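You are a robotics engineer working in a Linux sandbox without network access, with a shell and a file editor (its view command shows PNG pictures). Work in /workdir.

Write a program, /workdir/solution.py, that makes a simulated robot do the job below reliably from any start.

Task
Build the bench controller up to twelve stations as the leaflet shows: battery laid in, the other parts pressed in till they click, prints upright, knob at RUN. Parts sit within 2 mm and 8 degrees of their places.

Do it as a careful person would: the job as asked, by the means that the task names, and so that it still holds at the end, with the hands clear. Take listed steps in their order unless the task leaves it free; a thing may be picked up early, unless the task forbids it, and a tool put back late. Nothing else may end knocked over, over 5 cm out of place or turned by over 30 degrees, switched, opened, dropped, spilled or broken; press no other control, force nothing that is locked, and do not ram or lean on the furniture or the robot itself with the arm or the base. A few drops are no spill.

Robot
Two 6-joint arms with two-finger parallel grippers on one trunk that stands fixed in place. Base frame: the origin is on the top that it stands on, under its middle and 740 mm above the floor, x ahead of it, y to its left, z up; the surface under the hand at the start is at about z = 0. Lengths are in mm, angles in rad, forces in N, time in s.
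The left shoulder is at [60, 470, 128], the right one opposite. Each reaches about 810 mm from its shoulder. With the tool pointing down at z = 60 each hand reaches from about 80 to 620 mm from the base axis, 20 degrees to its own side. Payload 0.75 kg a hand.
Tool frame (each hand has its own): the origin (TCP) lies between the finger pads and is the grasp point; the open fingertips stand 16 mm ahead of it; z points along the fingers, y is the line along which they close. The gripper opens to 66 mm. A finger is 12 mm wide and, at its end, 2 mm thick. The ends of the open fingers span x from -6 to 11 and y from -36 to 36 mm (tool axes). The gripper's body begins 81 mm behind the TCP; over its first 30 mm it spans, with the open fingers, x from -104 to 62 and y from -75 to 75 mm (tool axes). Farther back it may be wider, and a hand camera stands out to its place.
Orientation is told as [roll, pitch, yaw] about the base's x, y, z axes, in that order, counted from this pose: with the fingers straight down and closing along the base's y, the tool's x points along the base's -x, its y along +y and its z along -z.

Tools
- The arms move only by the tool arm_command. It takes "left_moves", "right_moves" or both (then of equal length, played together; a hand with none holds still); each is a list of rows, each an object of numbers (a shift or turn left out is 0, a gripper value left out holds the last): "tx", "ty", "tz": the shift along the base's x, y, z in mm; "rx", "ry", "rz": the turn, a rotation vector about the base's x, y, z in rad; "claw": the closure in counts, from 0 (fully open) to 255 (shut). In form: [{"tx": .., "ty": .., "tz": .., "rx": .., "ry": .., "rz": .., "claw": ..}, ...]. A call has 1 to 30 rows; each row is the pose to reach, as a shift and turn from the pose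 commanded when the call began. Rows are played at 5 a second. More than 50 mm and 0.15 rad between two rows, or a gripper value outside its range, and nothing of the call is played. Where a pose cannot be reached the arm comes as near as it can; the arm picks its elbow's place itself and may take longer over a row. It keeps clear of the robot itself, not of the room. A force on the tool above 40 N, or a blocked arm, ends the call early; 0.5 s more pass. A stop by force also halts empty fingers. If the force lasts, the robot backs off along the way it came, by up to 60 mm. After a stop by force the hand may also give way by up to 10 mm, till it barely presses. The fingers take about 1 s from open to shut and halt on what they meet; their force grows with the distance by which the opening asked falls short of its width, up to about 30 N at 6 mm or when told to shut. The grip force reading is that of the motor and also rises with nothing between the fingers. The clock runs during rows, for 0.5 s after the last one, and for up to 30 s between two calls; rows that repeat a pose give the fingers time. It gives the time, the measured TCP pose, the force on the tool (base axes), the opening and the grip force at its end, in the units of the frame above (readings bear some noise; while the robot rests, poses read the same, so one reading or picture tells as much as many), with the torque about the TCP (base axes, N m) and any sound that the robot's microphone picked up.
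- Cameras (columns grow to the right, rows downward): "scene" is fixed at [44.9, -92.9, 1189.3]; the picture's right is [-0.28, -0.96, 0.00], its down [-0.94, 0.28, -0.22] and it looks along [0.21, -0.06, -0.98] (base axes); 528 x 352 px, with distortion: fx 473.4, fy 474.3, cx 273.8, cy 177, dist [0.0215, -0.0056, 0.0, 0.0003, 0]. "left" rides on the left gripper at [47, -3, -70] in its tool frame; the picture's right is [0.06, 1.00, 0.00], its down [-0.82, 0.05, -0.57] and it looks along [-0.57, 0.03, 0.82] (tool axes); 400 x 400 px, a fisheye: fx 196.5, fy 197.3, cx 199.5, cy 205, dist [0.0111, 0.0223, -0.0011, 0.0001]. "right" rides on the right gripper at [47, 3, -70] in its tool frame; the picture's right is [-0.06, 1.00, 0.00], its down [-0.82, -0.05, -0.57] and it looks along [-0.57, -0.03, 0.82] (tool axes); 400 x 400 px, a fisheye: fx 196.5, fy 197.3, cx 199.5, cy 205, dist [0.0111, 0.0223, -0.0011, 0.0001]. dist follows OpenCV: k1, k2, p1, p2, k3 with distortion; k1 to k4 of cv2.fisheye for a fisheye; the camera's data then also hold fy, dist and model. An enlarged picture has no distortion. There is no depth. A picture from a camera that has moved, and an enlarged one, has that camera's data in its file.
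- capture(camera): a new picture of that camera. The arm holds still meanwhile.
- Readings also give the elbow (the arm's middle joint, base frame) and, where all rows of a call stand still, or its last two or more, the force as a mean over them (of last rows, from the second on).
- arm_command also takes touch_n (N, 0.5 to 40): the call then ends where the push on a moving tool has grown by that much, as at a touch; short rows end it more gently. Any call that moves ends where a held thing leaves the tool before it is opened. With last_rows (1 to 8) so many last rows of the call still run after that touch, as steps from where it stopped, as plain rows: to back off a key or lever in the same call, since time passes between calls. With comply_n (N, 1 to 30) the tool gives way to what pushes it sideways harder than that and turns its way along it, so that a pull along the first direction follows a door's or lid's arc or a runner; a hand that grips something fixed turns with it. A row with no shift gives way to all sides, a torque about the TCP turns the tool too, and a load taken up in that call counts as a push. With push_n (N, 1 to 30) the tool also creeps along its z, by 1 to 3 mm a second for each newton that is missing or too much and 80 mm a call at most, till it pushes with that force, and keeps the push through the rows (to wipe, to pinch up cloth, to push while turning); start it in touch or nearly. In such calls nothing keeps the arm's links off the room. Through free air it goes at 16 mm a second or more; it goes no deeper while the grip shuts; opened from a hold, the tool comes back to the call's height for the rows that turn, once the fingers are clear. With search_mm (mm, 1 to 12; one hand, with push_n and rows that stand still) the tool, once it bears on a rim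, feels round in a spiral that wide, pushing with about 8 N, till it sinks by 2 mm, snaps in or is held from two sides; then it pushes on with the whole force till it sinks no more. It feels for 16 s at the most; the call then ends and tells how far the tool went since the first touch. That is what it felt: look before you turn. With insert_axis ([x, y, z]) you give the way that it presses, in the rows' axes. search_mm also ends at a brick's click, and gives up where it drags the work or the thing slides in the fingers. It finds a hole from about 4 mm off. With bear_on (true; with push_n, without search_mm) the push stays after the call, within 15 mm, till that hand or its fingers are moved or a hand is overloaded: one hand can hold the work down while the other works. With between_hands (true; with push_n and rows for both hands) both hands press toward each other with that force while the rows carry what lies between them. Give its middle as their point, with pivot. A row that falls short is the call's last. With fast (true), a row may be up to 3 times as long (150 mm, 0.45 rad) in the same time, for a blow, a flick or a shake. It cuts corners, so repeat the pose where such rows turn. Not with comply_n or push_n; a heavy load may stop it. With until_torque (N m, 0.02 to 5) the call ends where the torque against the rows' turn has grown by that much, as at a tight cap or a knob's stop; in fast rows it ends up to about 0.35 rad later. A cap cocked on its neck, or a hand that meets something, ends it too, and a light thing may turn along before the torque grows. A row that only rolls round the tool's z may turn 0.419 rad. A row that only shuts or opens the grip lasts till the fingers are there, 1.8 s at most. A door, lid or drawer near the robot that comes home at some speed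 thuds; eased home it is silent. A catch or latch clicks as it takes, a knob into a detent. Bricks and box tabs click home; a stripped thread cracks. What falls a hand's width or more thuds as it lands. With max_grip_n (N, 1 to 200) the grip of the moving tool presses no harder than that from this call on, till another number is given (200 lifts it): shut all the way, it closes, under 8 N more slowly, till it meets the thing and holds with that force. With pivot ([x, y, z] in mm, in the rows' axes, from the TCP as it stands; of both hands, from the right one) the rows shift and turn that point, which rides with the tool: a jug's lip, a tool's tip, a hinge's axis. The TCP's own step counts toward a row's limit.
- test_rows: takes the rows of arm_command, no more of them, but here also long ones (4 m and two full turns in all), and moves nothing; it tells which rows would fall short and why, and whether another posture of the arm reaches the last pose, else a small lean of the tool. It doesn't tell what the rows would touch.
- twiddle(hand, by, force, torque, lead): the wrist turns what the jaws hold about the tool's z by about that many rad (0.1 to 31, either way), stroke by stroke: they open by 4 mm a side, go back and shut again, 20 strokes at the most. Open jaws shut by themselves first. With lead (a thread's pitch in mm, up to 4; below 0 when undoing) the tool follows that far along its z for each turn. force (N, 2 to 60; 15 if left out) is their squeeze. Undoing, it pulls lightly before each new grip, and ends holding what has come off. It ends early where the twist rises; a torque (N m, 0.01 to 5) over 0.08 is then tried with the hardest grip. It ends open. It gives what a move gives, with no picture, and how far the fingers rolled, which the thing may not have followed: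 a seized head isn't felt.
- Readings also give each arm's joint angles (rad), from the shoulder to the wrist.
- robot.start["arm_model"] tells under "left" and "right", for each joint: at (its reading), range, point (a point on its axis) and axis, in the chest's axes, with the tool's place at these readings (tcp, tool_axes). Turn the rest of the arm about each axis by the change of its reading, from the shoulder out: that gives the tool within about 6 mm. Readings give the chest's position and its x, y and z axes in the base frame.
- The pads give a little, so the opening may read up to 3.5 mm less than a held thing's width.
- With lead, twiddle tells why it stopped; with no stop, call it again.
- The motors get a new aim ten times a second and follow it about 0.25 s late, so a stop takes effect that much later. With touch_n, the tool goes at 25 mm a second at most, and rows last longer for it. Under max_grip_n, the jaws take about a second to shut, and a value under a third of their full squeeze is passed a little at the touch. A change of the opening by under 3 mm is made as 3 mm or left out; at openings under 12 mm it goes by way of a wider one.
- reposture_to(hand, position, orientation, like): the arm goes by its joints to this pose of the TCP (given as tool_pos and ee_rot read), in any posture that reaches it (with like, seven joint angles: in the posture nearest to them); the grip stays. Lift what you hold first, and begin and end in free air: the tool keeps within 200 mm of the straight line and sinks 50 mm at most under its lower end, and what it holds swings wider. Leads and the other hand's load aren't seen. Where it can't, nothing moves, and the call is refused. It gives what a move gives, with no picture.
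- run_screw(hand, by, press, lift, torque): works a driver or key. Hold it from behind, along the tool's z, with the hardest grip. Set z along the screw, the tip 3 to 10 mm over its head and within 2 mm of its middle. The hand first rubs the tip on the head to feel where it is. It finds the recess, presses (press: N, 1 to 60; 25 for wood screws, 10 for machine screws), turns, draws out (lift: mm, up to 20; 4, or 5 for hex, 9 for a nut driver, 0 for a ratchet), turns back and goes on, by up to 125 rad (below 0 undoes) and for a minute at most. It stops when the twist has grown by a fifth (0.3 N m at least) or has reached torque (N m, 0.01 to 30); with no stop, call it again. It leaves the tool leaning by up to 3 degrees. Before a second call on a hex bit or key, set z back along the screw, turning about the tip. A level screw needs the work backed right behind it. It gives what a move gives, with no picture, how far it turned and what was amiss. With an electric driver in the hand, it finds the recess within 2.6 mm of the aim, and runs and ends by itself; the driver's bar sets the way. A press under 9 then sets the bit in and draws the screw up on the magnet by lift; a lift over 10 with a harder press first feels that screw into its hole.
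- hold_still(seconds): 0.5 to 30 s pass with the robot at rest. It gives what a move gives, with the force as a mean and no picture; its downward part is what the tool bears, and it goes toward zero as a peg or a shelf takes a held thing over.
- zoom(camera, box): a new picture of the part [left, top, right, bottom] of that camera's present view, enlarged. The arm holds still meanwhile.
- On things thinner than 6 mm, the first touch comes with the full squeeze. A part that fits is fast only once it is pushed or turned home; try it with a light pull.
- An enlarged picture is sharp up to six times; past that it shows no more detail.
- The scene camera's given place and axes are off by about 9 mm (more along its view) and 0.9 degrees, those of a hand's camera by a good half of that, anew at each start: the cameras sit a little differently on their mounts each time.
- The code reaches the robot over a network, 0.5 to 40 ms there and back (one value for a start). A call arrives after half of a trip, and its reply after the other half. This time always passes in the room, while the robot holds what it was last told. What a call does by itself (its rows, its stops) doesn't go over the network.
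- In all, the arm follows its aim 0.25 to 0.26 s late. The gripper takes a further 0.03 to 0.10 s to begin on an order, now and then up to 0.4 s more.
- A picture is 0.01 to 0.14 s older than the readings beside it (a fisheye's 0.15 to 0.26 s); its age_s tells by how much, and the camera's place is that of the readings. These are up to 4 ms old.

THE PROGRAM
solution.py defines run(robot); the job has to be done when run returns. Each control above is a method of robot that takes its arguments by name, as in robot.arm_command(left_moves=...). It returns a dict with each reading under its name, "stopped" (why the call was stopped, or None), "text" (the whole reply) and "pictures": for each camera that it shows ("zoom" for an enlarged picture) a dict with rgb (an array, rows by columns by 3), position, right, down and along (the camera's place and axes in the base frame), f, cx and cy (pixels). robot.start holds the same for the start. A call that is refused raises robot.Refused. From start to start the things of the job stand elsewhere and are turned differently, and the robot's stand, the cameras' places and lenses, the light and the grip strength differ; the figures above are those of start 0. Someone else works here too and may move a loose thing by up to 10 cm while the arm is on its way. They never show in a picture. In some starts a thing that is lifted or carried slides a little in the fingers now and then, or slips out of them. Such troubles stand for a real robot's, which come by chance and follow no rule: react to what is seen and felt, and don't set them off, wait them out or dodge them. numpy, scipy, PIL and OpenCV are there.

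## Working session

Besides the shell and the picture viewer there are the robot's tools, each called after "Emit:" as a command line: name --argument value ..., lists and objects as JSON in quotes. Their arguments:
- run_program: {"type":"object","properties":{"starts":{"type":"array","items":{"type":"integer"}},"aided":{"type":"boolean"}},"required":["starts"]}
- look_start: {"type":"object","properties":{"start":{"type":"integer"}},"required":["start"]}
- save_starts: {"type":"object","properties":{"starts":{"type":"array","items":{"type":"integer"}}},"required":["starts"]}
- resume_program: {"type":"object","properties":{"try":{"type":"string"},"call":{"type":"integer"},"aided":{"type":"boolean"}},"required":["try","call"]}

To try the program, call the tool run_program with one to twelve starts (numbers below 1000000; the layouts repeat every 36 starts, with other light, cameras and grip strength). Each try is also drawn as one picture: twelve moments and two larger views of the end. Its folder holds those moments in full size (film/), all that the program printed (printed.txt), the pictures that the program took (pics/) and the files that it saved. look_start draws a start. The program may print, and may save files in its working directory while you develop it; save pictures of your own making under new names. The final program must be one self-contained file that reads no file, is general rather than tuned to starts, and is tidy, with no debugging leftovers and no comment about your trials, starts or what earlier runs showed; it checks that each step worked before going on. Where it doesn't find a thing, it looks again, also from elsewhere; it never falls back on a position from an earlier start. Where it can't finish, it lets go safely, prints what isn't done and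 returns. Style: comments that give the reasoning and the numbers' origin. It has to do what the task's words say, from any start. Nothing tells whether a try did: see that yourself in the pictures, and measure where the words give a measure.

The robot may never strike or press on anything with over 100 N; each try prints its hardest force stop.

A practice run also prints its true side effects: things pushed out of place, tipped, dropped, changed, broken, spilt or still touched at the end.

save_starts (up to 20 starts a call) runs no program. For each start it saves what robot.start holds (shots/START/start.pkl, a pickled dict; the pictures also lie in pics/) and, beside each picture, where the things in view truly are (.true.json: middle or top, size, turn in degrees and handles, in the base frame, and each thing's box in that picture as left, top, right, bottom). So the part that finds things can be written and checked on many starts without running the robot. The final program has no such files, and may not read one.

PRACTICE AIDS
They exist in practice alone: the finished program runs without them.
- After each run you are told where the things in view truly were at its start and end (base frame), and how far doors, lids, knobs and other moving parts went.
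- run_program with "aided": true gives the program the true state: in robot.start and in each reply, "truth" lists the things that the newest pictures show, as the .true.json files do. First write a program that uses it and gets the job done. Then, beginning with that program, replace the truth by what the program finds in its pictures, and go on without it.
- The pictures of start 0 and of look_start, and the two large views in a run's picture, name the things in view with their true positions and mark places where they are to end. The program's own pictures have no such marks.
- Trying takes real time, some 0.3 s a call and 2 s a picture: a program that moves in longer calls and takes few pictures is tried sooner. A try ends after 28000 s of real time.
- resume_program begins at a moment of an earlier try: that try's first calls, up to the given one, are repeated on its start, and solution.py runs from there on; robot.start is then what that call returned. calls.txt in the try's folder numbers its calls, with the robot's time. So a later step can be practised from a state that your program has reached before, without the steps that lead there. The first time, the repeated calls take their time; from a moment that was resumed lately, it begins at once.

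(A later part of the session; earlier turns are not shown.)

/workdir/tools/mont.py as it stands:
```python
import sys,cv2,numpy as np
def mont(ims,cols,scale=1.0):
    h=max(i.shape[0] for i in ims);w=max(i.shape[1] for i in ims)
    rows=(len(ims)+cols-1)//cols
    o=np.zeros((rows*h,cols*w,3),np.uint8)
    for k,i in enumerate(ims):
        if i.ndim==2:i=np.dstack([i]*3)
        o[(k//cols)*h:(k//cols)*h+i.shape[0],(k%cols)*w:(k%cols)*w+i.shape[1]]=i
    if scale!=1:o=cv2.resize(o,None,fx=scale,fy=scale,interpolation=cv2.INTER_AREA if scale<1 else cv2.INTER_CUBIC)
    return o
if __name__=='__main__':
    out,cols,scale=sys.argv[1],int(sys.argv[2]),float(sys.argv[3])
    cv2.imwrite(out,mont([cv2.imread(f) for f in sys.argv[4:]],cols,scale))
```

View /workdir/tmp/m.png

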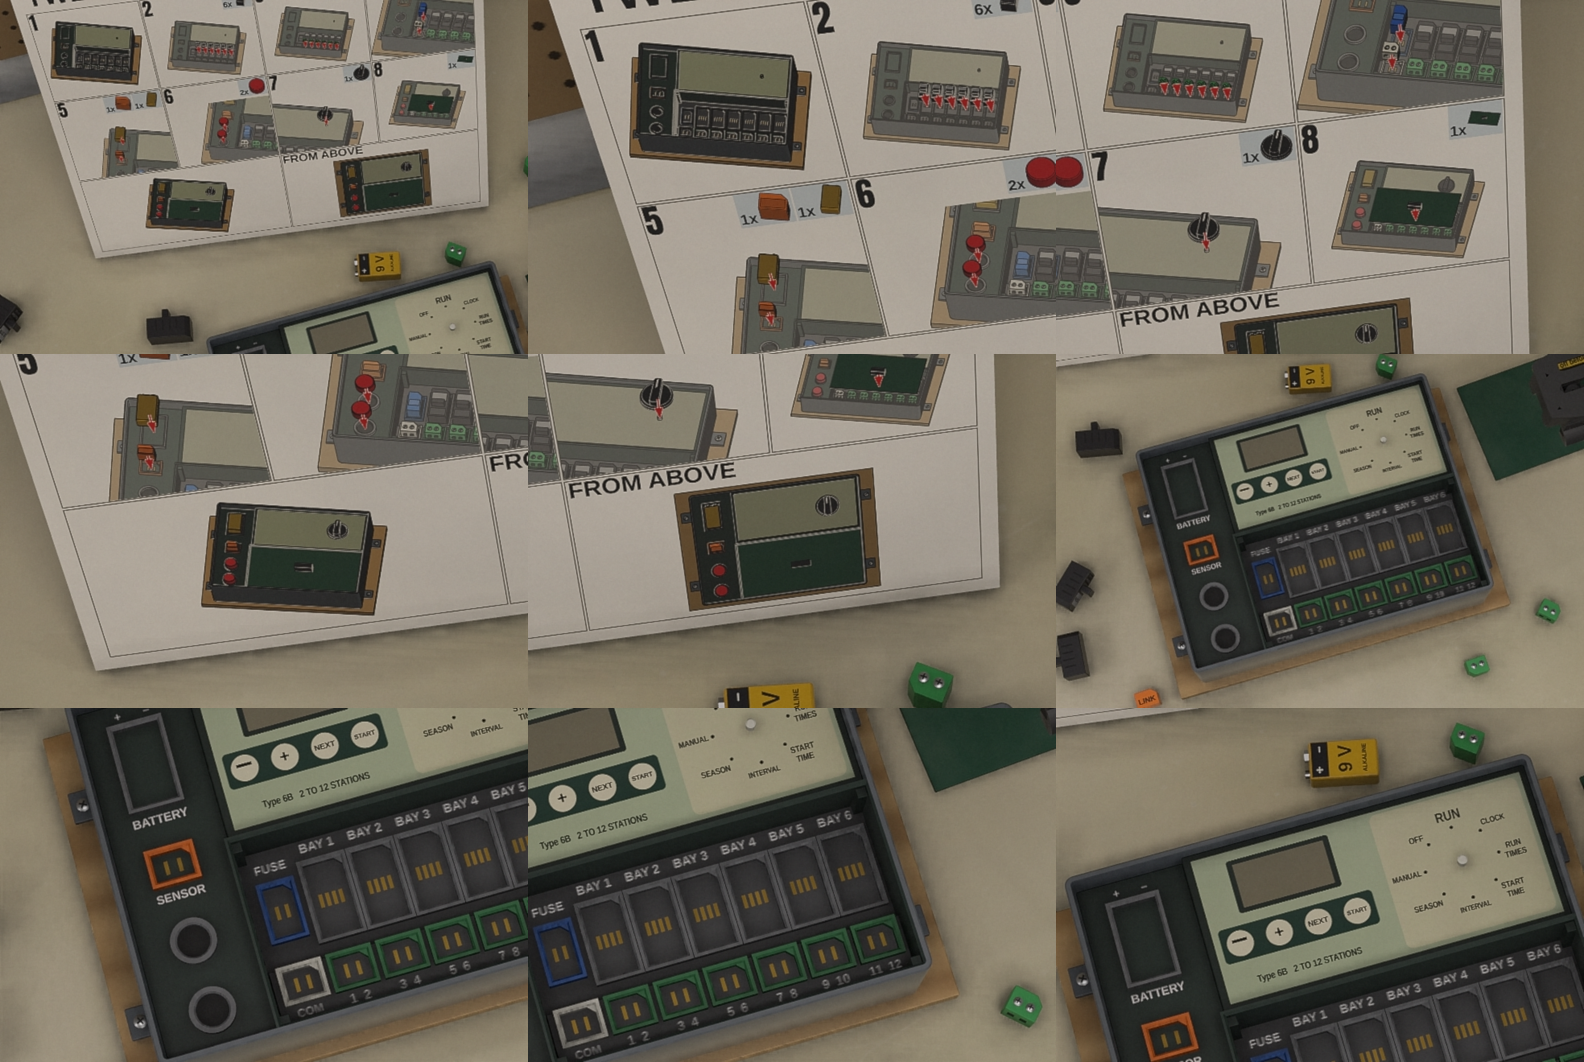

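```bash
cd /workdir; cat > solution.py <<'E'
import numpy as np, pickle
def run(robot):
    for (x,y) in [(338,22),(355,43),(380,62),(410,83),(318,48),(335,68),(362,85),(390,105),(322,85),(365,120),(380,50),(425,75)]:
        r=robot.zoom(camera='scene',box=[x-40,max(y-27,0),x+40,y+27])
E
cat runs/003_start0/calls.txt; python3 - <<'E'
import json,glob
for i in range(18):
    T={}
    for c in ('scene','left','right'):
        for t in json.load(open(f'/workdir/shots/{i}/pics/000_{c}.true.json'))['things']:
            T[(t['name'],tuple(t['centre']))]=t
    print(i,' | '.join(f"{t['name'][:3]} {int(t['centre'][0])},{int(t['centre'][1])} y{int(t['yaw'])}"+(f" t{t['tilt']}" if t['tilt']!=(90 if t['name'][:3] in ('two','blu') else 0) else '') for t in sorted(T.values(),key=lambda t:t['name'])))
E
```

```text
1 0.0 s zoom
2 0.0 s zoom
3 0.1 s zoom
4 0.1 s zoom
5 0.1 s zoom
6 0.1 s zoom
7 0.1 s zoom
8 0.1 s zoom
9 0.2 s zoom
0 bac 522,-191 y-12 | blu 584,285 y-52 | gre 230,-494 y84 | gre 184,-268 y93 | gre 513,-273 y52 | gre 586,-382 y22 | gre 218,-355 y-134 | gre 187,-502 y-5 | ora 244,51 y-88 | two 182,2 y135 | two 306,117 y97 | two 570,199 y-128 | two 371,93 y-124 | two 429,219 y-104 | two 519,34 y-1 | whi 359,-596 y-158
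1 bac 487,339 y12 | blu 301,336 y35 | gre 520,-55 y154 | gre 234,-370 y-56 | gre 391,-184 y-100 | gre 193,95 y42 | gre 317,-188 y120 | gre 156,-80 y31 | red 456,235 y129 | two 328,436 y-97 | two 402,325 y-22 | two 111,137 y-96 | two 182,176 y-115 | two 405,577 y-121 | two 320,271 y123 | whi 257,-214 y44
2 bac 415,393 y57 | blu 277,445 y88 | gre 360,-123 y-5 | gre 81,16 y-58 | gre 146,-271 y31 | gre 56,-78 y131 | gre 187,-127 y151 | gre 201,-181 y-88 | ora 134,335 y67 | two 495,516 y99 | two 70,160 y-74 | two 351,444 y177 | two 145,107 y-23 | two 254,611 y-110 | two 444,312 y-66 | whi 447,55 y-54
3 bac 371,459 y-79 | blu 179,361 y-42 | gre 233,-354 y144 | gre 208,-269 y-178 | gre 76,-295 y53 | gre 216,-187 y134 | gre 306,-405 y61 | gre 298,-131 y133 | ora 145,285 y-47 | two 468,326 y34 | two 220,456 y-102 | two 380,398 y-175 | two 128,208 y-88 | two 237,538 y151 | two 313,559 y-60 | whi 138,-75 y135
4 bac 521,34 y163 | blu 442,143 y71 | gre 170,-243 y-45 | gre 318,-576 y138 | gre 376,-383 y-154 | gre 515,-232 y100 | gre 94,-608 y-164 | gre 232,-665 y-47 | ora 296,290 y-112 | two 365,135 y-129 | two 205,153 y87 | two 520,206 y-4 | two 512,312 y-90 | two 538,-66 y36 | two 163,-117 y-166 | whi 307,-374 y-29
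5 bac 458,350 y15 | blu 371,481 y49 | gre 169,-268 y-6 | gre 540,-130 y-179 | gre 159,-177 y77 | gre 542,-75 y122 | gre 324,-404 y-176 | gre 228,-169 y-132 | ora 88,157 y-48 | two 278,508 y-174 | two 179,82 y143 | two 465,280 y129 | two 197,428 y-117 | two 118,258 y179 | two 319,380 y-97 | whi 307,-471 y-28
6 bac 372,281 y-49 | blu 161,378 y-98 | gre 113,-348 y-98 | gre 120,-215 y140 | gre 385,-185 y-129 | gre 293,-319 y-50 | gre 154,-23 y143 | gre 336,-459 y-175 | ora 267,259 y-129 | two 568,399 y-131 | two 128,97 y-9 | two 111,197 y-45 | two 260,367 y166 | two 233,530 y-20 | two 407,388 y-98 | whi 423,-377 y-110
7 bac 579,485 y-72 | blu 303,411 y-108 | gre 273,-167 y112 | gre 160,-50 y48 | gre 387,-47 y114 | gre 172,36 y169 | gre 539,-50 y-134 | gre 313,-249 y-7 | ora 487,435 y-122 | two 225,378 y88 | two 121,132 y-130 | two 450,370 y-107 | two 224,600 y22 | two 524,292 y-180 | two 285,705 y43 | whi 189,-225 y159
8 bac 533,28 y-92 | blu 102,201 y-104 | gre 206,-42 y-76 | gre 557,-296 y-62 | gre 269,-248 y178 | gre 326,-354 y-82 | gre 295,-314 y180 | gre 72,-328 y160 | ora 185,318 y97 | two 271,196 y-16 | two 335,257 y-72 | two 264,295 y119 | two 537,-168 y143 | two 510,176 y43 | two 338,186 y84 | whi 160,-238 y-125
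9 bac 378,253 y19 | blu 579,293 y174 | gre 141,87 y-37 | gre 536,-144 y-106 | gre 305,-173 y157 | gre 122,-171 y118 | gre 165,-358 y-63 | gre 208,-399 y-13 | ora 442,553 y84 | two 358,380 y166 | two 261,344 y-46 | two 485,485 y-94 | two 296,599 y-32 | two 386,495 y18 | two 525,138 y-6 | whi 599,-218 y-56
10 bac 382,360 y-72 | blu 172,290 y-169 | gre 203,-435 y-171 | gre 248,-477 y-129 | gre 161,-125 y118 | gre 487,-257 y-91 | gre 417,-399 y150 | gre 313,-389 y120 | ora 533,88 y-165 | red 517,164 y-75 | two 374,281 y180 | two 384,493 y-49 | two 110,105 y-78 | two 455,214 y-153 | two 321,138 y128 | whi 313,-266 y-22
11 bac 529,-163 y-52 | blu 252,71 y-28 | gre 166,-342 y145 | gre 190,-560 y-128 | gre 144,-186 y-161 | gre 107,-231 y144 | gre 291,-442 y-133 | ora 116,204 y-19 | red 289,260 y-125 | two 374,242 y-66 | two 177,-80 y-175 | two 427,113 y47 | two 496,212 y100 | two 344,110 y21 | two 113,88 y72 | whi 317,-536 y146
12 bac 532,190 y-42 | blu 295,494 y-69 | gre 237,251 y-159 | gre 263,-175 y-75 | gre 289,-407 y-34 | gre 146,116 y-111 | gre 495,-136 y-46 | gre 453,-142 y-67 | ora 160,390 y27 | two 451,386 y174 | two 646,406 y29 | two 313,575 y-142 | two 544,-28 y179 | two 437,280 y-64 | two 346,406 y66 | whi 285,-334 y176
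13 bac 434,305 y163 | blu 209,360 y42 | gre 511,-85 y-36 | gre 216,-397 y-52 | gre 193,-234 y-171 | gre 64,-241 y5 | gre 386,-169 y43 | gre 101,-78 y-89 | ora 331,232 y-22 | two 128,352 y173 | two 165,2 y-66 | two 237,287 y-128 | two 98,125 y168 | two 351,432 y-24 | two 645,400 y41 | whi 70,-289 y-27
14 bac 453,406 y67 | blu 142,373 y-159 | gre 189,-124 y-81 | gre 307,-362 y-48 | gre 473,-113 y27 | gre 420,-119 y-107 | gre 558,35 y-172 | gre 157,50 y-175 | ora 358,311 y92 | two 198,274 y177 | two 477,317 y-158 | two 594,500 y109 | two 426,512 y-7 | two 206,590 y175 | two 540,277 y38 | whi 91,-209 y45
15 bac 532,24 y-50 | blu 549,400 y11 | gre 202,-79 y-4 | gre 198,-15 y113 | gre 190,-398 y-117 | gre 134,-124 y66 | gre 226,-363 y-100 | gre 414,-290 y-56 | ora 484,292 y-159 | two 245,259 y-129 | two 541,117 y-128 | two 393,180 y35 | two 174,66 y13 | two 183,398 y-165 | two 270,429 y163 | whi 231,-490 y-18
16 bac 341,84 y19 | blu 419,280 y149 | gre 190,-97 y173 | gre 193,-633 y-83 | gre 533,-298 y-1 | gre 397,-383 y-39 | gre 126,-349 y120 | gre 208,-379 y-27 | ora 253,137 y-80 | two 334,342 y-49 | two 84,201 y78 | two 237,252 y-92 | two 171,369 y-111 | two 55,117 y-64 | two 492,55 y59 | whi 285,-617 y136
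17 bac 439,379 y81 | blu 226,517 y68 | gre 204,-271 y-151 | gre 311,-156 y-178 | gre 187,-391 y143 | gre 534,-73 y-20 | gre 170,97 y-56 | gre 146,15 y6 | ora 239,356 y137 | two 579,422 y149 | two 415,264 y-110 | two 154,255 y-14 | two 262,301 y79 | two 44,272 y101 | two 536,152 y123 | whi 178,-29 y66
```

Emit:
run_program --starts '[2]' --aided true

```text
start 2: the program ran to its end; ended at 0 s after 12 calls; force stops 0; side effects: none; picture: runs/004_start2/film.png
truly, at the start (base frame, mm): backup battery middle [415.0, 393.0, 9.0], turned 57.0 degrees; two-station module middle [495.0, 516.0, 11.0], turned 99.0 degrees; two-station module middle [70.0, 160.0, 11.0], turned -74.0 degrees; two-station module middle [351.0, 444.0, 11.0], turned 177.0 degrees; two-station module middle [145.0, 107.0, 11.0], turned -23.0 degrees; two-station module middle [254.0, 611.0, 11.0], turned -110.0 degrees; two-station module middle [444.0, 312.0, 11.0], turned -66.0 degrees; green terminal block middle [360.0, -123.0, 10.0], turned -5.0 degrees; green terminal block middle [81.0, 16.0, 10.0], turned -58.0 degrees; green terminal block middle [146.0, -271.0, 10.0], turned 31.0 degrees; green terminal block middle [56.0, -78.0, 10.0], turned 131.0 degrees; green terminal block middle [187.0, -127.0, 10.0], turned 151.0 degrees; green terminal block middle [201.0, -181.0, 10.0], turned -88.0 degrees; white terminal block middle [447.0, 55.0, 10.0], turned -54.0 degrees; blue fuse carrier middle [277.0, 445.0, 8.0], turned 88.0 degrees; orange sensor link middle [134.0, 335.0, 9.0], turned 67.0 degrees
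truly, at the end (base frame, mm): backup battery middle [415.0, 393.0, 9.0], turned 57.0 degrees; two-station module middle [495.0, 516.0, 11.0], turned 99.0 degrees; two-station module middle [70.0, 160.0, 11.0], turned -74.0 degrees; two-station module middle [351.0, 444.0, 11.0], turned 177.0 degrees; two-station module middle [145.0, 107.0, 11.0], turned -23.0 degrees; two-station module middle [254.0, 611.0, 11.0], turned -110.0 degrees; two-station module middle [444.0, 312.0, 11.0], turned -66.0 degrees; green terminal block middle [360.0, -123.0, 10.0], turned -5.0 degrees; green terminal block middle [81.0, 16.0, 10.0], turned -58.0 degrees; green terminal block middle [146.0, -271.0, 10.0], turned 31.0 degrees; green terminal block middle [56.0, -78.0, 10.0], turned 131.0 degrees; green terminal block middle [187.0, -127.0, 10.0], turned 151.0 degrees; green terminal block middle [201.0, -181.0, 10.0], turned -88.0 degrees; white terminal block middle [447.0, 55.0, 10.0], turned -54.0 degrees; blue fuse carrier middle [277.0, 445.0, 8.0], turned 88.0 degrees; orange sensor link middle [134.0, 335.0, 9.0], turned 67.0 degrees
```

```bash
cd /workdir; python3 tools/mont.py tmp/m.png 3 1 $(ls runs/004_start2/pics/*zoom*.png); python3 - <<'E'
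import json
for t in json.load(open('/workdir/shots/1/pics/000_left.true.json'))['things']+json.load(open('/workdir/shots/1/pics/000_right.true.json'))['things']:
    if t['name'][:3]=='red':print(t)
E
```

```text
{'name': 'red blanking cap', 'centre': [456.0, 235.0, 9.0], 'size': [24.0, 24.0, 17.0], 'yaw': 129.0, 'tilt': 0, 'foot_top_z': [0.0, 17.0], 'box': [187, 185, 198, 197]}
{'name': 'red blanking cap', 'centre': [456.0, 235.0, 9.0], 'size': [24.0, 24.0, 17.0], 'yaw': 129.0, 'tilt': 0, 'foot_top_z': [0.0, 17.0]}
```

View /workdir/tmp/m.png

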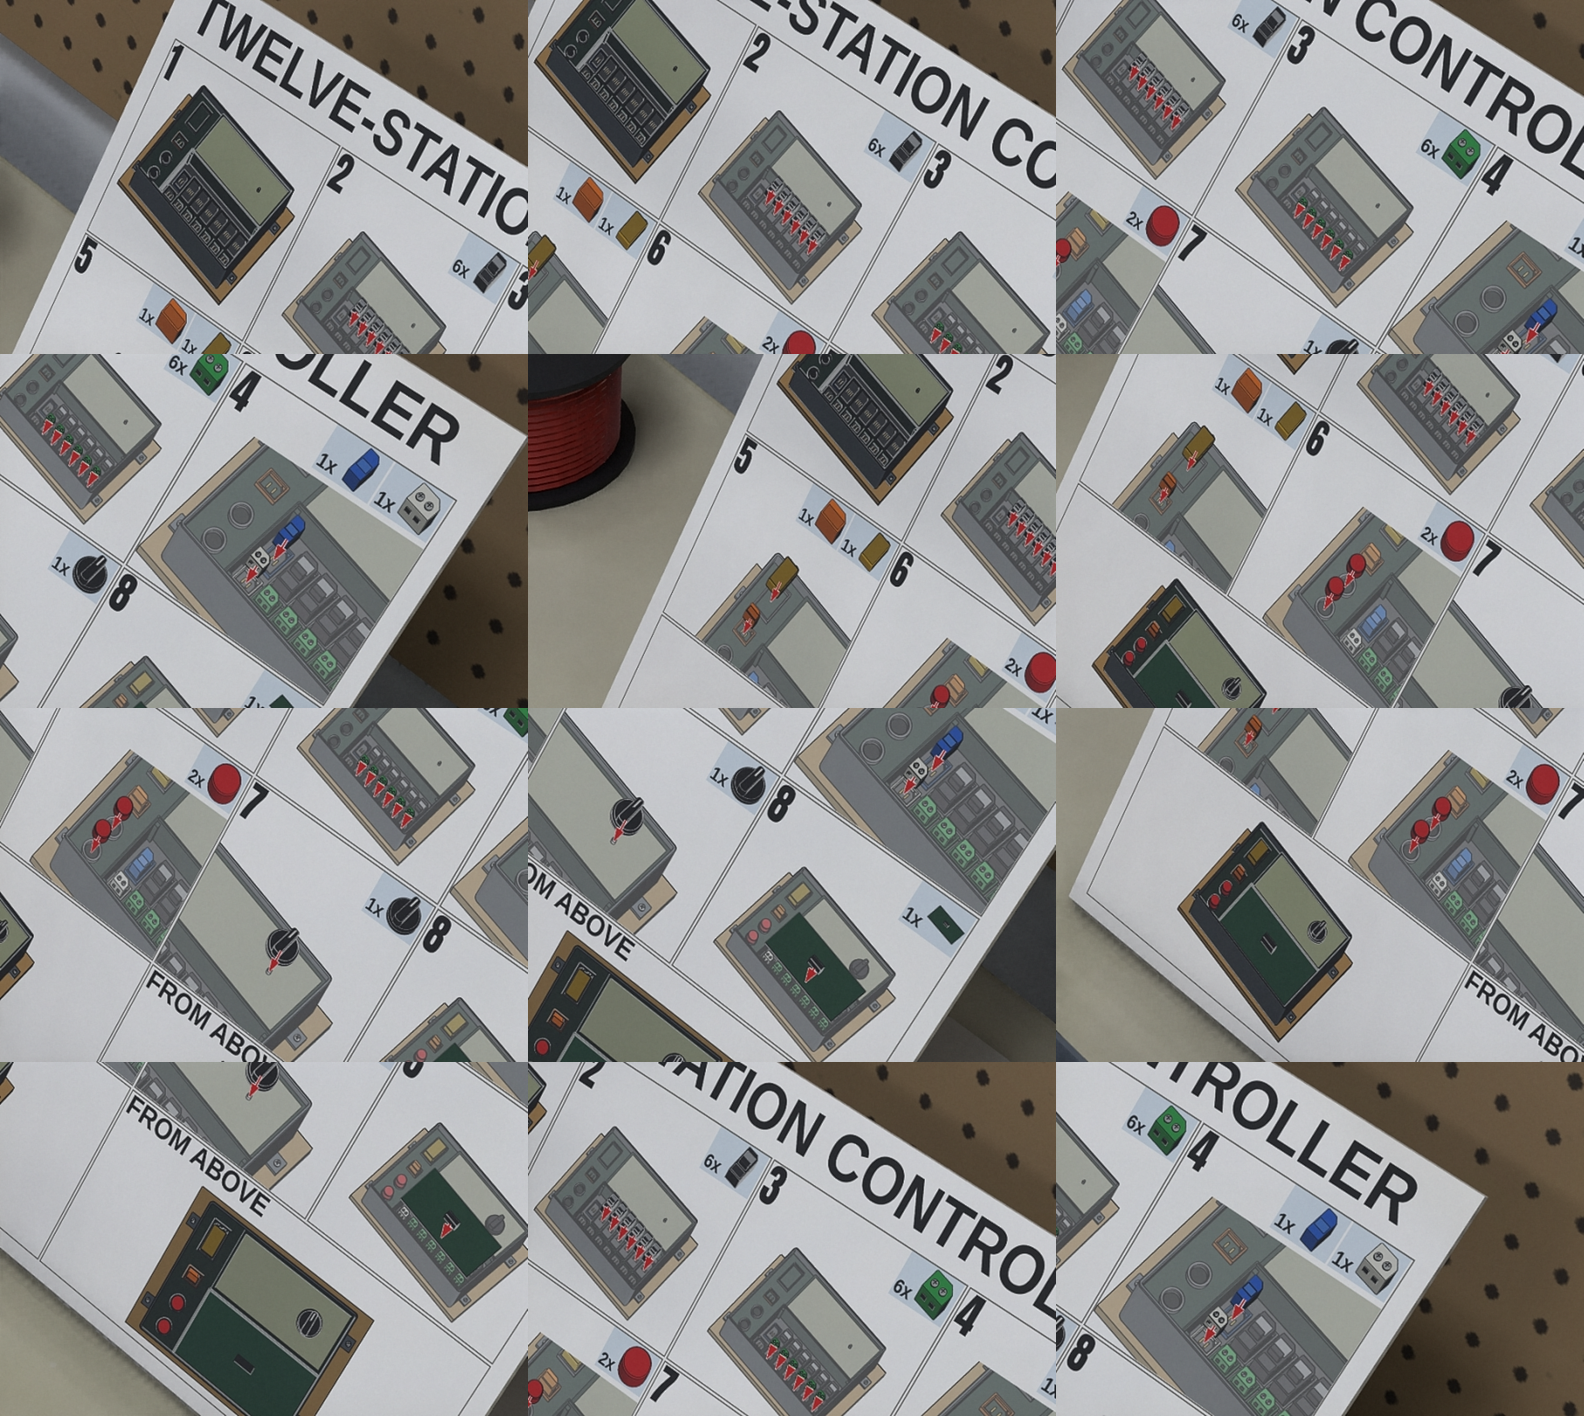

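```bash
cd /workdir; mkdir -p dev; cat > dev/base.py <<'E'
import numpy as np, pickle, time, os, math
import cv2
from scipy.spatial.transform import Rotation as Rot
R0=np.diag([-1.,1.,-1.])
def rpy2R(r): return Rot.from_euler('xyz',r).as_matrix()@R0
def Rz(a): return Rot.from_rotvec([0,0,a]).as_matrix()
def Ry(a): return Rot.from_rotvec([0,a,0]).as_matrix()
def Rx(a): return Rot.from_rotvec([a,0,0]).as_matrix()
def rv(R): return Rot.from_matrix(R).as_rotvec()
def ex(v): return Rot.from_rotvec(v).as_matrix()
np.set_printoptions(precision=2,suppress=True,linewidth=200)
class Dev:
    def __init__(s,robot):
        s.r=robot; s.last=robot.start; s.log=[]; s.n=0
        s.cmd={h:s.pose(h) for h in('left','right')}
        s.add('start',{},robot.start)
    def add(s,name,kw,r,tag=None):
        s.log.append(dict(n=s.n,name=name,kw=kw,tag=tag,r=dict(r),cmd=dict(s.cmd),last={k:v for k,v in s.last.items() if k not in('pictures','text')}))
    def call(s,name,tag=None,**kw):
        t=time.time(); r=getattr(s.r,name)(**kw); s.n+=1
        if 'left_tool_pos' in r: s.last=r
        s.add(name,kw,r,tag); s.dt=time.time()-t
        return r
    def pose(s,h): return np.array(s.last[h+'_tool_pos']),rpy2R(s.last[h+'_ee_rot'])
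    def rows(s,h,p,R,claw=None,step=40,astep=0.13,hold=0):
        p0,Rc=s.cmd[h]; d=np.array(p,float)-p0; w=rv(R@Rc.T)
        n=max(1,int(np.ceil(max(np.linalg.norm(d)/step,np.linalg.norm(w)/astep))))
        out=[]
        for i in list(range(1,n+1))+[n]*hold:
            row=dict(zip(('tx','ty','tz','rx','ry','rz'),map(float,np.r_[d,w]*i/n)))
            if claw is not None: row['claw']=claw
            out.append(row)
        return out
    def go(s,h,p,R,claw=None,step=40,astep=0.13,hold=0,v=True,**kw):
        while True:
            rows=s.rows(h,p,R,claw,step,astep,hold); part=rows[:30]
            l=part[-1]; p0,Rc=s.cmd[h]
            s.cmd[h]=(p0+[l['tx'],l['ty'],l['tz']],ex([l['rx'],l['ry'],l['rz']])@Rc)
            r=s.call('arm_command',**{h+'_moves':part},**kw)
            if len(rows)<=30 or r['stopped']: break
        pm,Rm=s.pose(h)
        if v: print(s.n,h,'to',np.array(p),'err',pm-p,np.degrees(rv(Rm@R.T)),'F',r[h+'_contact_force'],'w',r[h+'_grip_width'],'stop',r['stopped'],'t',r['clock'],'dt %.1f'%s.dt,s.extra(r))
        return r
    def extra(s,r):
        return [l for l in r['text'].split('\n') if not l.startswith(('clock','left_','right_','chest'))]
    def zoom(s,cam,box,tag=None): return s.call('zoom',tag=tag,camera=cam,box=[float(b) for b in box])['pictures']['zoom']
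    def cap(s,cam,tag=None): return s.call('capture',tag=tag,camera=cam)['pictures'][cam]
    def save(s): pickle.dump(s.log,open('log.pkl','wb'))
def run(robot):
    d=Dev(robot)
    try: main(d)
    finally: d.save()
E
cat > dev/e1.py <<'E'
def main(d):
    print(os.getcwd(),os.listdir('.'))
    h='right'
    R=Rz(0)@R0
    r=d.go(h,[360,-150,250],R); print(r['text'],list(r.keys()))
    p=d.cap(h); print(d.dt)
    for b in ([0,0,400,400],[50,50,350,350],[100,100,300,300],[150,20,250,120]):
        p=d.zoom(h,b); print(d.dt,d.log[-1]['r']['text'],{k:(v if k!='rgb' else v.shape) for k,v in p.items()})
    r=d.go(h,[320,-150,130],R)
    d.cap(h); d.zoom(h,[100,50,300,250])
    r=d.go(h,[320,-150,130],R,claw=255,hold=4)
    d.cap(h); d.zoom(h,[100,50,300,250])
    r=d.go(h,[320,-150,130],R,claw=170,hold=4)
    d.cap(h); d.zoom(h,[100,50,300,250])
    d.zoom('scene',[200,80,400,230])
    t=d.call('test_rows',right_moves=[dict(tx=-250,ty=150,tz=-110)]); print(t)
    t=d.call('test_rows',right_moves=[dict(tx=250,ty=450,tz=-110)]); print(t)
    t=d.call('test_rows',right_moves=[dict(rz=-2),dict(rz=-3)]); print(t)
    h='left'
    for (x,y) in [(429,219),(584,285),(244,51),(306,117)]:
        d.go(h,[x-40,y,150],R)
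        d.go(h,[x-40,y,70],R)
        d.zoom(h,[140,140,260,260])
        d.go(h,[x-40,y,150],R)
E
cat dev/base.py dev/e1.py > solution.py
```

```text
(no output)
```

Emit:
run_program --starts '[0]' --aided true

```text
start 0: the program ran to its end; ended at 23 s after 35 calls; force stops 0; side effects: none; picture: runs/005_start0/film.png
truly, at the start (base frame, mm): backup battery middle [522.0, -191.0, 9.0], turned -12.0 degrees; two-station module middle [182.0, 2.0, 11.0], turned 135.0 degrees; two-station module middle [306.0, 117.0, 11.0], turned 97.0 degrees; two-station module middle [570.0, 199.0, 11.0], turned -128.0 degrees; two-station module middle [371.0, 93.0, 11.0], turned -124.0 degrees; two-station module middle [429.0, 219.0, 11.0], turned -104.0 degrees; two-station module middle [519.0, 34.0, 11.0], turned -1.0 degrees; green terminal block middle [230.0, -494.0, 10.0], turned 84.0 degrees; green terminal block middle [184.0, -268.0, 10.0], turned 93.0 degrees; green terminal block middle [513.0, -273.0, 10.0], turned 52.0 degrees; green terminal block middle [586.0, -382.0, 10.0], turned 22.0 degrees; green terminal block middle [218.0, -355.0, 10.0], turned -134.0 degrees; green terminal block middle [187.0, -502.0, 10.0], turned -5.0 degrees; white terminal block middle [359.0, -596.0, 10.0], turned -158.0 degrees; blue fuse carrier middle [584.0, 285.0, 8.0], turned -52.0 degrees; orange sensor link middle [244.0, 51.0, 9.0], turned -88.0 degrees
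truly, at the end (base frame, mm): backup battery middle [522.0, -191.0, 9.0], turned -12.0 degrees; two-station module middle [182.0, 2.0, 11.0], turned 135.0 degrees; two-station module middle [306.0, 117.0, 11.0], turned 97.0 degrees; two-station module middle [570.0, 199.0, 11.0], turned -128.0 degrees; two-station module middle [371.0, 93.0, 11.0], turned -124.0 degrees; two-station module middle [429.0, 219.0, 11.0], turned -104.0 degrees; two-station module middle [519.0, 34.0, 11.0], turned -1.0 degrees; green terminal block middle [184.0, -268.0, 10.0], turned 93.0 degrees; green terminal block middle [513.0, -273.0, 10.0], turned 52.0 degrees; green terminal block middle [586.0, -382.0, 10.0], turned 22.0 degrees; green terminal block middle [218.0, -355.0, 10.0], turned -134.0 degrees; white terminal block middle [359.0, -596.0, 10.0], turned -158.0 degrees; blue fuse carrier middle [584.0, 285.0, 8.0], turned -52.0 degrees; orange sensor link middle [244.0, 51.0, 9.0], turned -88.0 degrees; red blanking cap middle [158.0, 250.0, 9.0], turned -47.0 degrees; red blanking cap middle [223.0, 160.0, 9.0], turned -93.0 degrees
carrier', 'centre': [584.0, 285.0, 8.0], 'size': [16.0, 30.0, 21.0], 'yaw': -52.0, 'tilt': 90, 'foot_top_z': [0.0, 16.0]}, {'name': 'orange sensor link', 'centre': [244.0, 51.0, 9.0], 'size': [22.0, 16.0, 18.0], 'yaw': -88.0, 'tilt': 0, 'foot_top_z': [0.0, 18.0]}], 'pictures': {}}
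20 left to [389 219 150] err [-4.8  1.7 -0.5] [ 0.8   0.4  -0.29] F [-4.5, 2.6, -0.9] w 65.9 stop None t 10.0 dt 1.0 ["left joints allow a turn about the tool's z of: [3.665, -2.269]"]
21 left to [389 219  70] err [-3.1 -1.   1. ] [ 0.29 -0.29 -0.23] F [1.8, -1.1, 2.6] w 65.9 stop None t 10.9 dt 0.4 ["left joints allow a turn about the tool's z of: [3.665, -2.269]"]
23 left to [389 219 150] err [ -5.5   0.5 -14.1] [ 1.32  0.97 -0.24] F [0.8, -0.9, -2.9] w 65.9 stop None t 11.8 dt 0.5 ["left joints allow a turn about the tool's z of: [3.665, -2.269]"]
24 left to [544 285 150] err [-3.6  1.5 -4.9] [0.52 0.17 0.11] F [-8.8, 3.4, -2.6] w 65.9 stop None t 13.3 dt 0.7 ["left joints allow a turn about the tool's z of: [3.316, -2.618]"]
25 left to [544 285  70] err [-1.8  0.4 -0.2] [ 0.4  -0.17  0.  ] F [0.6, 0.0, 2.7] w 65.9 stop None t 14.3 dt 0.5 ["left joints allow a turn about the tool's z of: [3.316, -2.618]"]
27 left to [544 285 150] err [ -0.5  -0.2 -15.9] [ 0.92  1.03 -0.24] F [-3.2, 2.3, -2.9] w 65.9 stop None t 15.2 dt 0.5 ["left joints allow a turn about the tool's z of: [3.316, -2.618]"]
28 left to [204  51 150] err [-0.1  1.1 -0.3] [ 0.8  -0.4  -0.46] F [-2.3, 6.2, -2.2] w 65.9 stop None t 17.9 dt 1.3 ["left joints allow a turn about the tool's z of: [4.189, -1.745]"]
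29 left to [204  51  70] err [0.4 0.4 4. ] [ 0.51 -0.52 -0.51] F [0.0, -0.6, 2.3] w 65.9 stop None t 18.8 dt 0.6 ["left joints allow a turn about the tool's z of: [4.189, -1.745]"]
31 left to [204  51 150] err [ -1.1   3.2 -16. ] [ 2.12 -0.   -0.17] F [0.2, -0.9, -4.0] w 65.9 stop None t 19.8 dt 0.5 ["left joints allow a turn about the tool's z of: [4.189, -1.745]"]
32 left to [266 117 150] err [-0.8 -1.5 -8.9] [ 1.6   0.11 -0.12] F [3.9, -7.0, 1.0] w 65.9 stop None t 20.9 dt 0.5 ["left joints allow a turn about the tool's z of: [4.014, -1.92]"]
33 left to [266 117  70] err [ 0.3 -2.1  2.1] [ 0.46 -0.52 -0.28] F [-0.7, -0.3, 3.0] w 65.9 stop None t 21.8 dt 0.4 ["left joints allow a turn about the tool's z of: [4.014, -1.92]"]
35 left to [266 117 150] err [ -0.9  -0.5 -13.9] [ 1.89  0.28 -0.23] F [0.7, -1.1, -3.5] w 65.9 stop None t 22.8 dt 0.4 ["left joints allow a turn about the tool's z of: [4.014, -1.92]"]
```

```bash
cd /workdir; head -42 runs/005_start0/printed.txt | cut -c1-520; ls runs/005_start0 runs/005_start0/pics | tr '\n' ' '; python3 tools/mont.py tmp/m.png 4 1 $(ls runs/005_start0/pics/*.png | tail -n +4)
```

```text
/workdir/runs/005_start0 ['.link', 'solution.py', 'printed.txt', 'pics']
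1 right to [ 360 -150  250] err [-0.6 -2.7 -4.8] [-0.52  0.29  0.  ] F [-4.7, -6.4, -2.6] w 65.9 stop None t 2.0 dt 1.0 ["right joints allow a turn about the tool's z of: [2.094, -3.84]"]
clock: 2.0
left_tool_pos: [300.5, 470.6, 324.6]
left_ee_rot: [-0.002, 0.012, 0.0]
left_contact_force: [-0.7, -0.3, -2.2]
left_ft_torque: [0.04, -0.12, 0.03]
left_grip_width: 65.9
left_gripper_force: 0.0
left_joint angles: [-0.003, -0.333, 0.0, 1.588, 0.002, 1.901, -0.003]
left_elbow: [17.9, 470.1, 431.1]
right_tool_pos: [359.4, -152.7, 245.2]
right_ee_rot: [-0.009, 0.005, 0.0]
right_contact_force: [-4.7, -6.4, -2.6]
right_ft_torque: [-0.07, 0.12, 0.05]
right_grip_width: 65.9
right_gripper_force: 0.1
right_joint angles: [0.815, 0.286, 0.0, 1.131, 0.0, 1.737, 0.813]
right_elbow: [156.9, -367.0, 399.1]
right joints allow a turn about the tool's z of: [2.094, -3.84]
chest position: [0.1, -0.1, 128.0]
chest axes: [[1.0, 0.0, 0.0], [0.0, 1.0, 0.0], [0.0, 0.0, 1.0]] ['stopped', 'text', 'clock', 'left_tool_pos', 'left_ee_rot', 'left_contact_force', 'left_ft_torque', 'left_grip_width', 'left_gripper_force', 'left_joint angles', 'left_elbow', 'right_tool_pos', 'right_ee_rot', 'right_contact_force', 'right_ft_torque', 'right_grip_width', 'right_gripper_force', 'right_joint angles', 'right_elbow', "right joints allow a turn about the tool's z of", 'chest position', 'chest axes', 'truth', 'pictures']
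0.6268420219421387
0.38007235527038574 0.47 times; it has an f, cx and cy of its own {'position': array([ 311.2, -148.7,  315.9]), 'right': array([ 0.06,  1.  , -0.01]), 'down': array([ 0.82, -0.04,  0.57]), 'along': array([ 0.57, -0.04, -0.82]), 'f': 93.3, 'cx': 199.8, 'cy': 199.8, 'age_s': 0.189, 'rgb': (400, 400, 3)}
0.44600939750671387 0.83 times; it has an f, cx and cy of its own {'position': array([ 311.2, -148.8,  315.9]), 'right': array([ 0.06,  1.  , -0.01]), 'down': array([ 0.82, -0.04,  0.57]), 'along': array([ 0.57, -0.04, -0.82]), 'f': 162.8, 'cx': 198.8, 'cy': 210.0, 'age_s': 0.199, 'rgb': (400, 400, 3)}
0.3316385746002197 1.65 times; it has an f, cx and cy of its own {'position': array([ 311.2, -148.8,  315.9]), 'right': array([ 0.06,  1.  , -0.01]), 'down': array([ 0.82, -0.04,  0.57]), 'along': array([ 0.57, -0.04, -0.82]), 'f': 324.9, 'cx': 198.7, 'cy': 211.6, 'age_s': 0.185, 'rgb': (400, 400, 3)}
0.29744625091552734 2.31 times; it has an f, cx and cy of its own {'position': array([ 311.2, -148.8,  315.8]), 'right': array([ 0.06,  1.  , -0.01]), 'down': array([ 0.82, -0.04,  0.57]), 'along': array([ 0.57, -0.04, -0.82]), 'f': 454.2, 'cx': 198.1, 'cy': 607.9, 'age_s': 0.182, 'rgb': (400, 400, 3)}
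7 right to [ 320 -150  130] err [-1.   0.1 -8.4] [-1.2   0.57 -0.11] F [5.4, 6.2, 0.4] w 65.9 stop None t 3.5 dt 0.6 ["right joints allow a turn about the tool's z of: [2.094, -3.84]"]
10 right to [ 320 -150  130] err [-0.8  0.4 -8.7] [-0.97  0.4  -0.28] F [3.6, 3.9, -1.3] w 0.0 stop None t 5.8 dt 1.0 ["right joints allow a turn about the tool's z of: [2.094, -3.84]"]
13 right to [ 320 -150  130] err [-1.   0.5 -8.7] [-0.97  0.4  -0.28] F [4.2, 4.0, -0.8] w 21.8 stop None t 7.8 dt 0.8 ["right joints allow a turn about the tool's z of: [2.094, -3.84]"]
{'stopped': None, 'text': "right hand would fall short: row 1 (row 1: the arm would meet the robot's body; short by 14.0 mm and 0.0 rad; no clear posture reaches the last pose from here; it does with the tool turned by [-0.192, 0.192, 0.0] rad about the base axes)", 'right hand would fall short': "row 1 (row 1: the arm would meet the robot's body; short by 14.0 mm and 0.0 rad; no clear posture reaches the last pose from here; it does with the tool turned by [-0.192, 0.192, 0.0] rad about the base axes)", 'truth': [
{'stopped': None, 'text': 'right hand would fall short: row 1 (row 1: the arm is stretched; short by 348.0 mm and 0.0 rad; no clear posture reaches the last pose from here)', 'right hand would fall short': 'row 1 (row 1: the arm is stretched; short by 348.0 mm and 0.0 rad; no clear posture reaches the last pose from here)', 'truth': [{'name': 'backup battery', 'centre': [522.0, -191.0, 9.0], 'size': [26.0, 48.0, 17.0], 'yaw': -12.0, 'tilt': 0, 'foot_top_z': [0.0, 17.0]}, {'name': 'two-station module', 'centre': [18
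{'stopped': None, 'text': 'right hand would fall short: row 2 (row 2: joint 6 at its end (1 is at the shoulder); short by 2.0 mm and 0.82 rad; another posture of the arm reaches the last pose)', 'right hand would fall short': 'row 2 (row 2: joint 6 at its end (1 is at the shoulder); short by 2.0 mm and 0.82 rad; another posture of the arm reaches the last pose)', 'truth': [{'name': 'backup battery', 'centre': [522.0, -191.0, 9.0], 'size': [26.0, 48.0, 17.0], 'yaw': -12.0, 'tilt': 0, 'foot_top_z': [0.0, 17.0]}, {'na
20 left to [389 219 150] err [-4.8  1.7 -0.5] [ 0.8   0.4  -0.29] F [-4.5, 2.6, -0.9] w 65.9 stop None t 10.0 dt 1.0 ["left joints allow a turn about the tool's z of: [3.665, -2.269]"]
21 left to [389 219  70] err [-3.1 -1.   1. ] [ 0.29 -0.29 -0.23] F [1.8, -1.1, 2.6] w 65.9 stop None t 10.9 dt 0.4 ["left joints allow a turn about the tool's z of: [3.665, -2.269]"]
23 left to [389 219 150] err [ -5.5   0.5 -14.1] [ 1.32  0.97 -0.24] F [0.8, -0.9, -2.9] w 65.9 stop None t 11.8 dt 0.5 ["left joints allow a turn about the tool's z of: [3.665, -2.269]"]
24 left to [544 285 150] err [-3.6  1.5 -4.9] [0.52 0.17 0.11] F [-8.8, 3.4, -2.6] w 65.9 stop None t 13.3 dt 0.7 ["left joints allow a turn about the tool's z of: [3.316, -2.618]"]
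25 left to [544 285  70] err [-1.8  0.4 -0.2] [ 0.4  -0.17  0.  ] F [0.6, 0.0, 2.7] w 65.9 stop None t 14.3 dt 0.5 ["left joints allow a turn about the tool's z of: [3.316, -2.618]"]
27 left to [544 285 150] err [ -0.5  -0.2 -15.9] [ 0.92  1.03 -0.24] F [-3.2, 2.3, -2.9] w 65.9 stop None t 15.2 dt 0.5 ["left joints allow a turn about the tool's z of: [3.316, -2.618]"]
28 left to [204  51 150] err [-0.1  1.1 -0.3] [ 0.8  -0.4  -0.46] F [-2.3, 6.2, -2.2] w 65.9 stop None t 17.9 dt 1.3 ["left joints allow a turn about the tool's z of: [4.189, -1.745]"]
29 left to [204  51  70] err [0.4 0.4 4. ] [ 0.51 -0.52 -0.51] F [0.0, -0.6, 2.3] w 65.9 stop None t 18.8 dt 0.6 ["left joints allow a turn about the tool's z of: [4.189, -1.745]"]
31 left to [204  51 150] err [ -1.1   3.2 -16. ] [ 2.12 -0.   -0.17] F [0.2, -0.9, -4.0] w 65.9 stop None t 19.8 dt 0.5 ["left joints allow a turn about the tool's z of: [4.189, -1.745]"]
runs/005_start0: calls.txt film film.png log.pkl pics printed.txt solution.py  runs/005_start0/pics: 000_left.json 000_left.png 000_right.json 000_right.png 000_scene.json 000_scene.png 002_right.json 002_right.png 003_zoom.json 003_zoom.png 004_zoom.json 004_zoom.png 005_zoom.json 005_zoom.png 006_zoom.json 006_zoom.png 008_right.json 008_right.png 009_zoom.json 009_zoom.png 012_right.json 012_right.png 013_zoom.json 013_zoom.png 015_right.json 015_right.png 016_zoom.json 016_zoom.png 017_zoom.json 017_zoom.png 024_zoom.json 024_zoom.png 028_zoom.json 028_zoom.png 033_zoom.json 033_zoom.png 037_zoom.json 037_zoom.png 
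```

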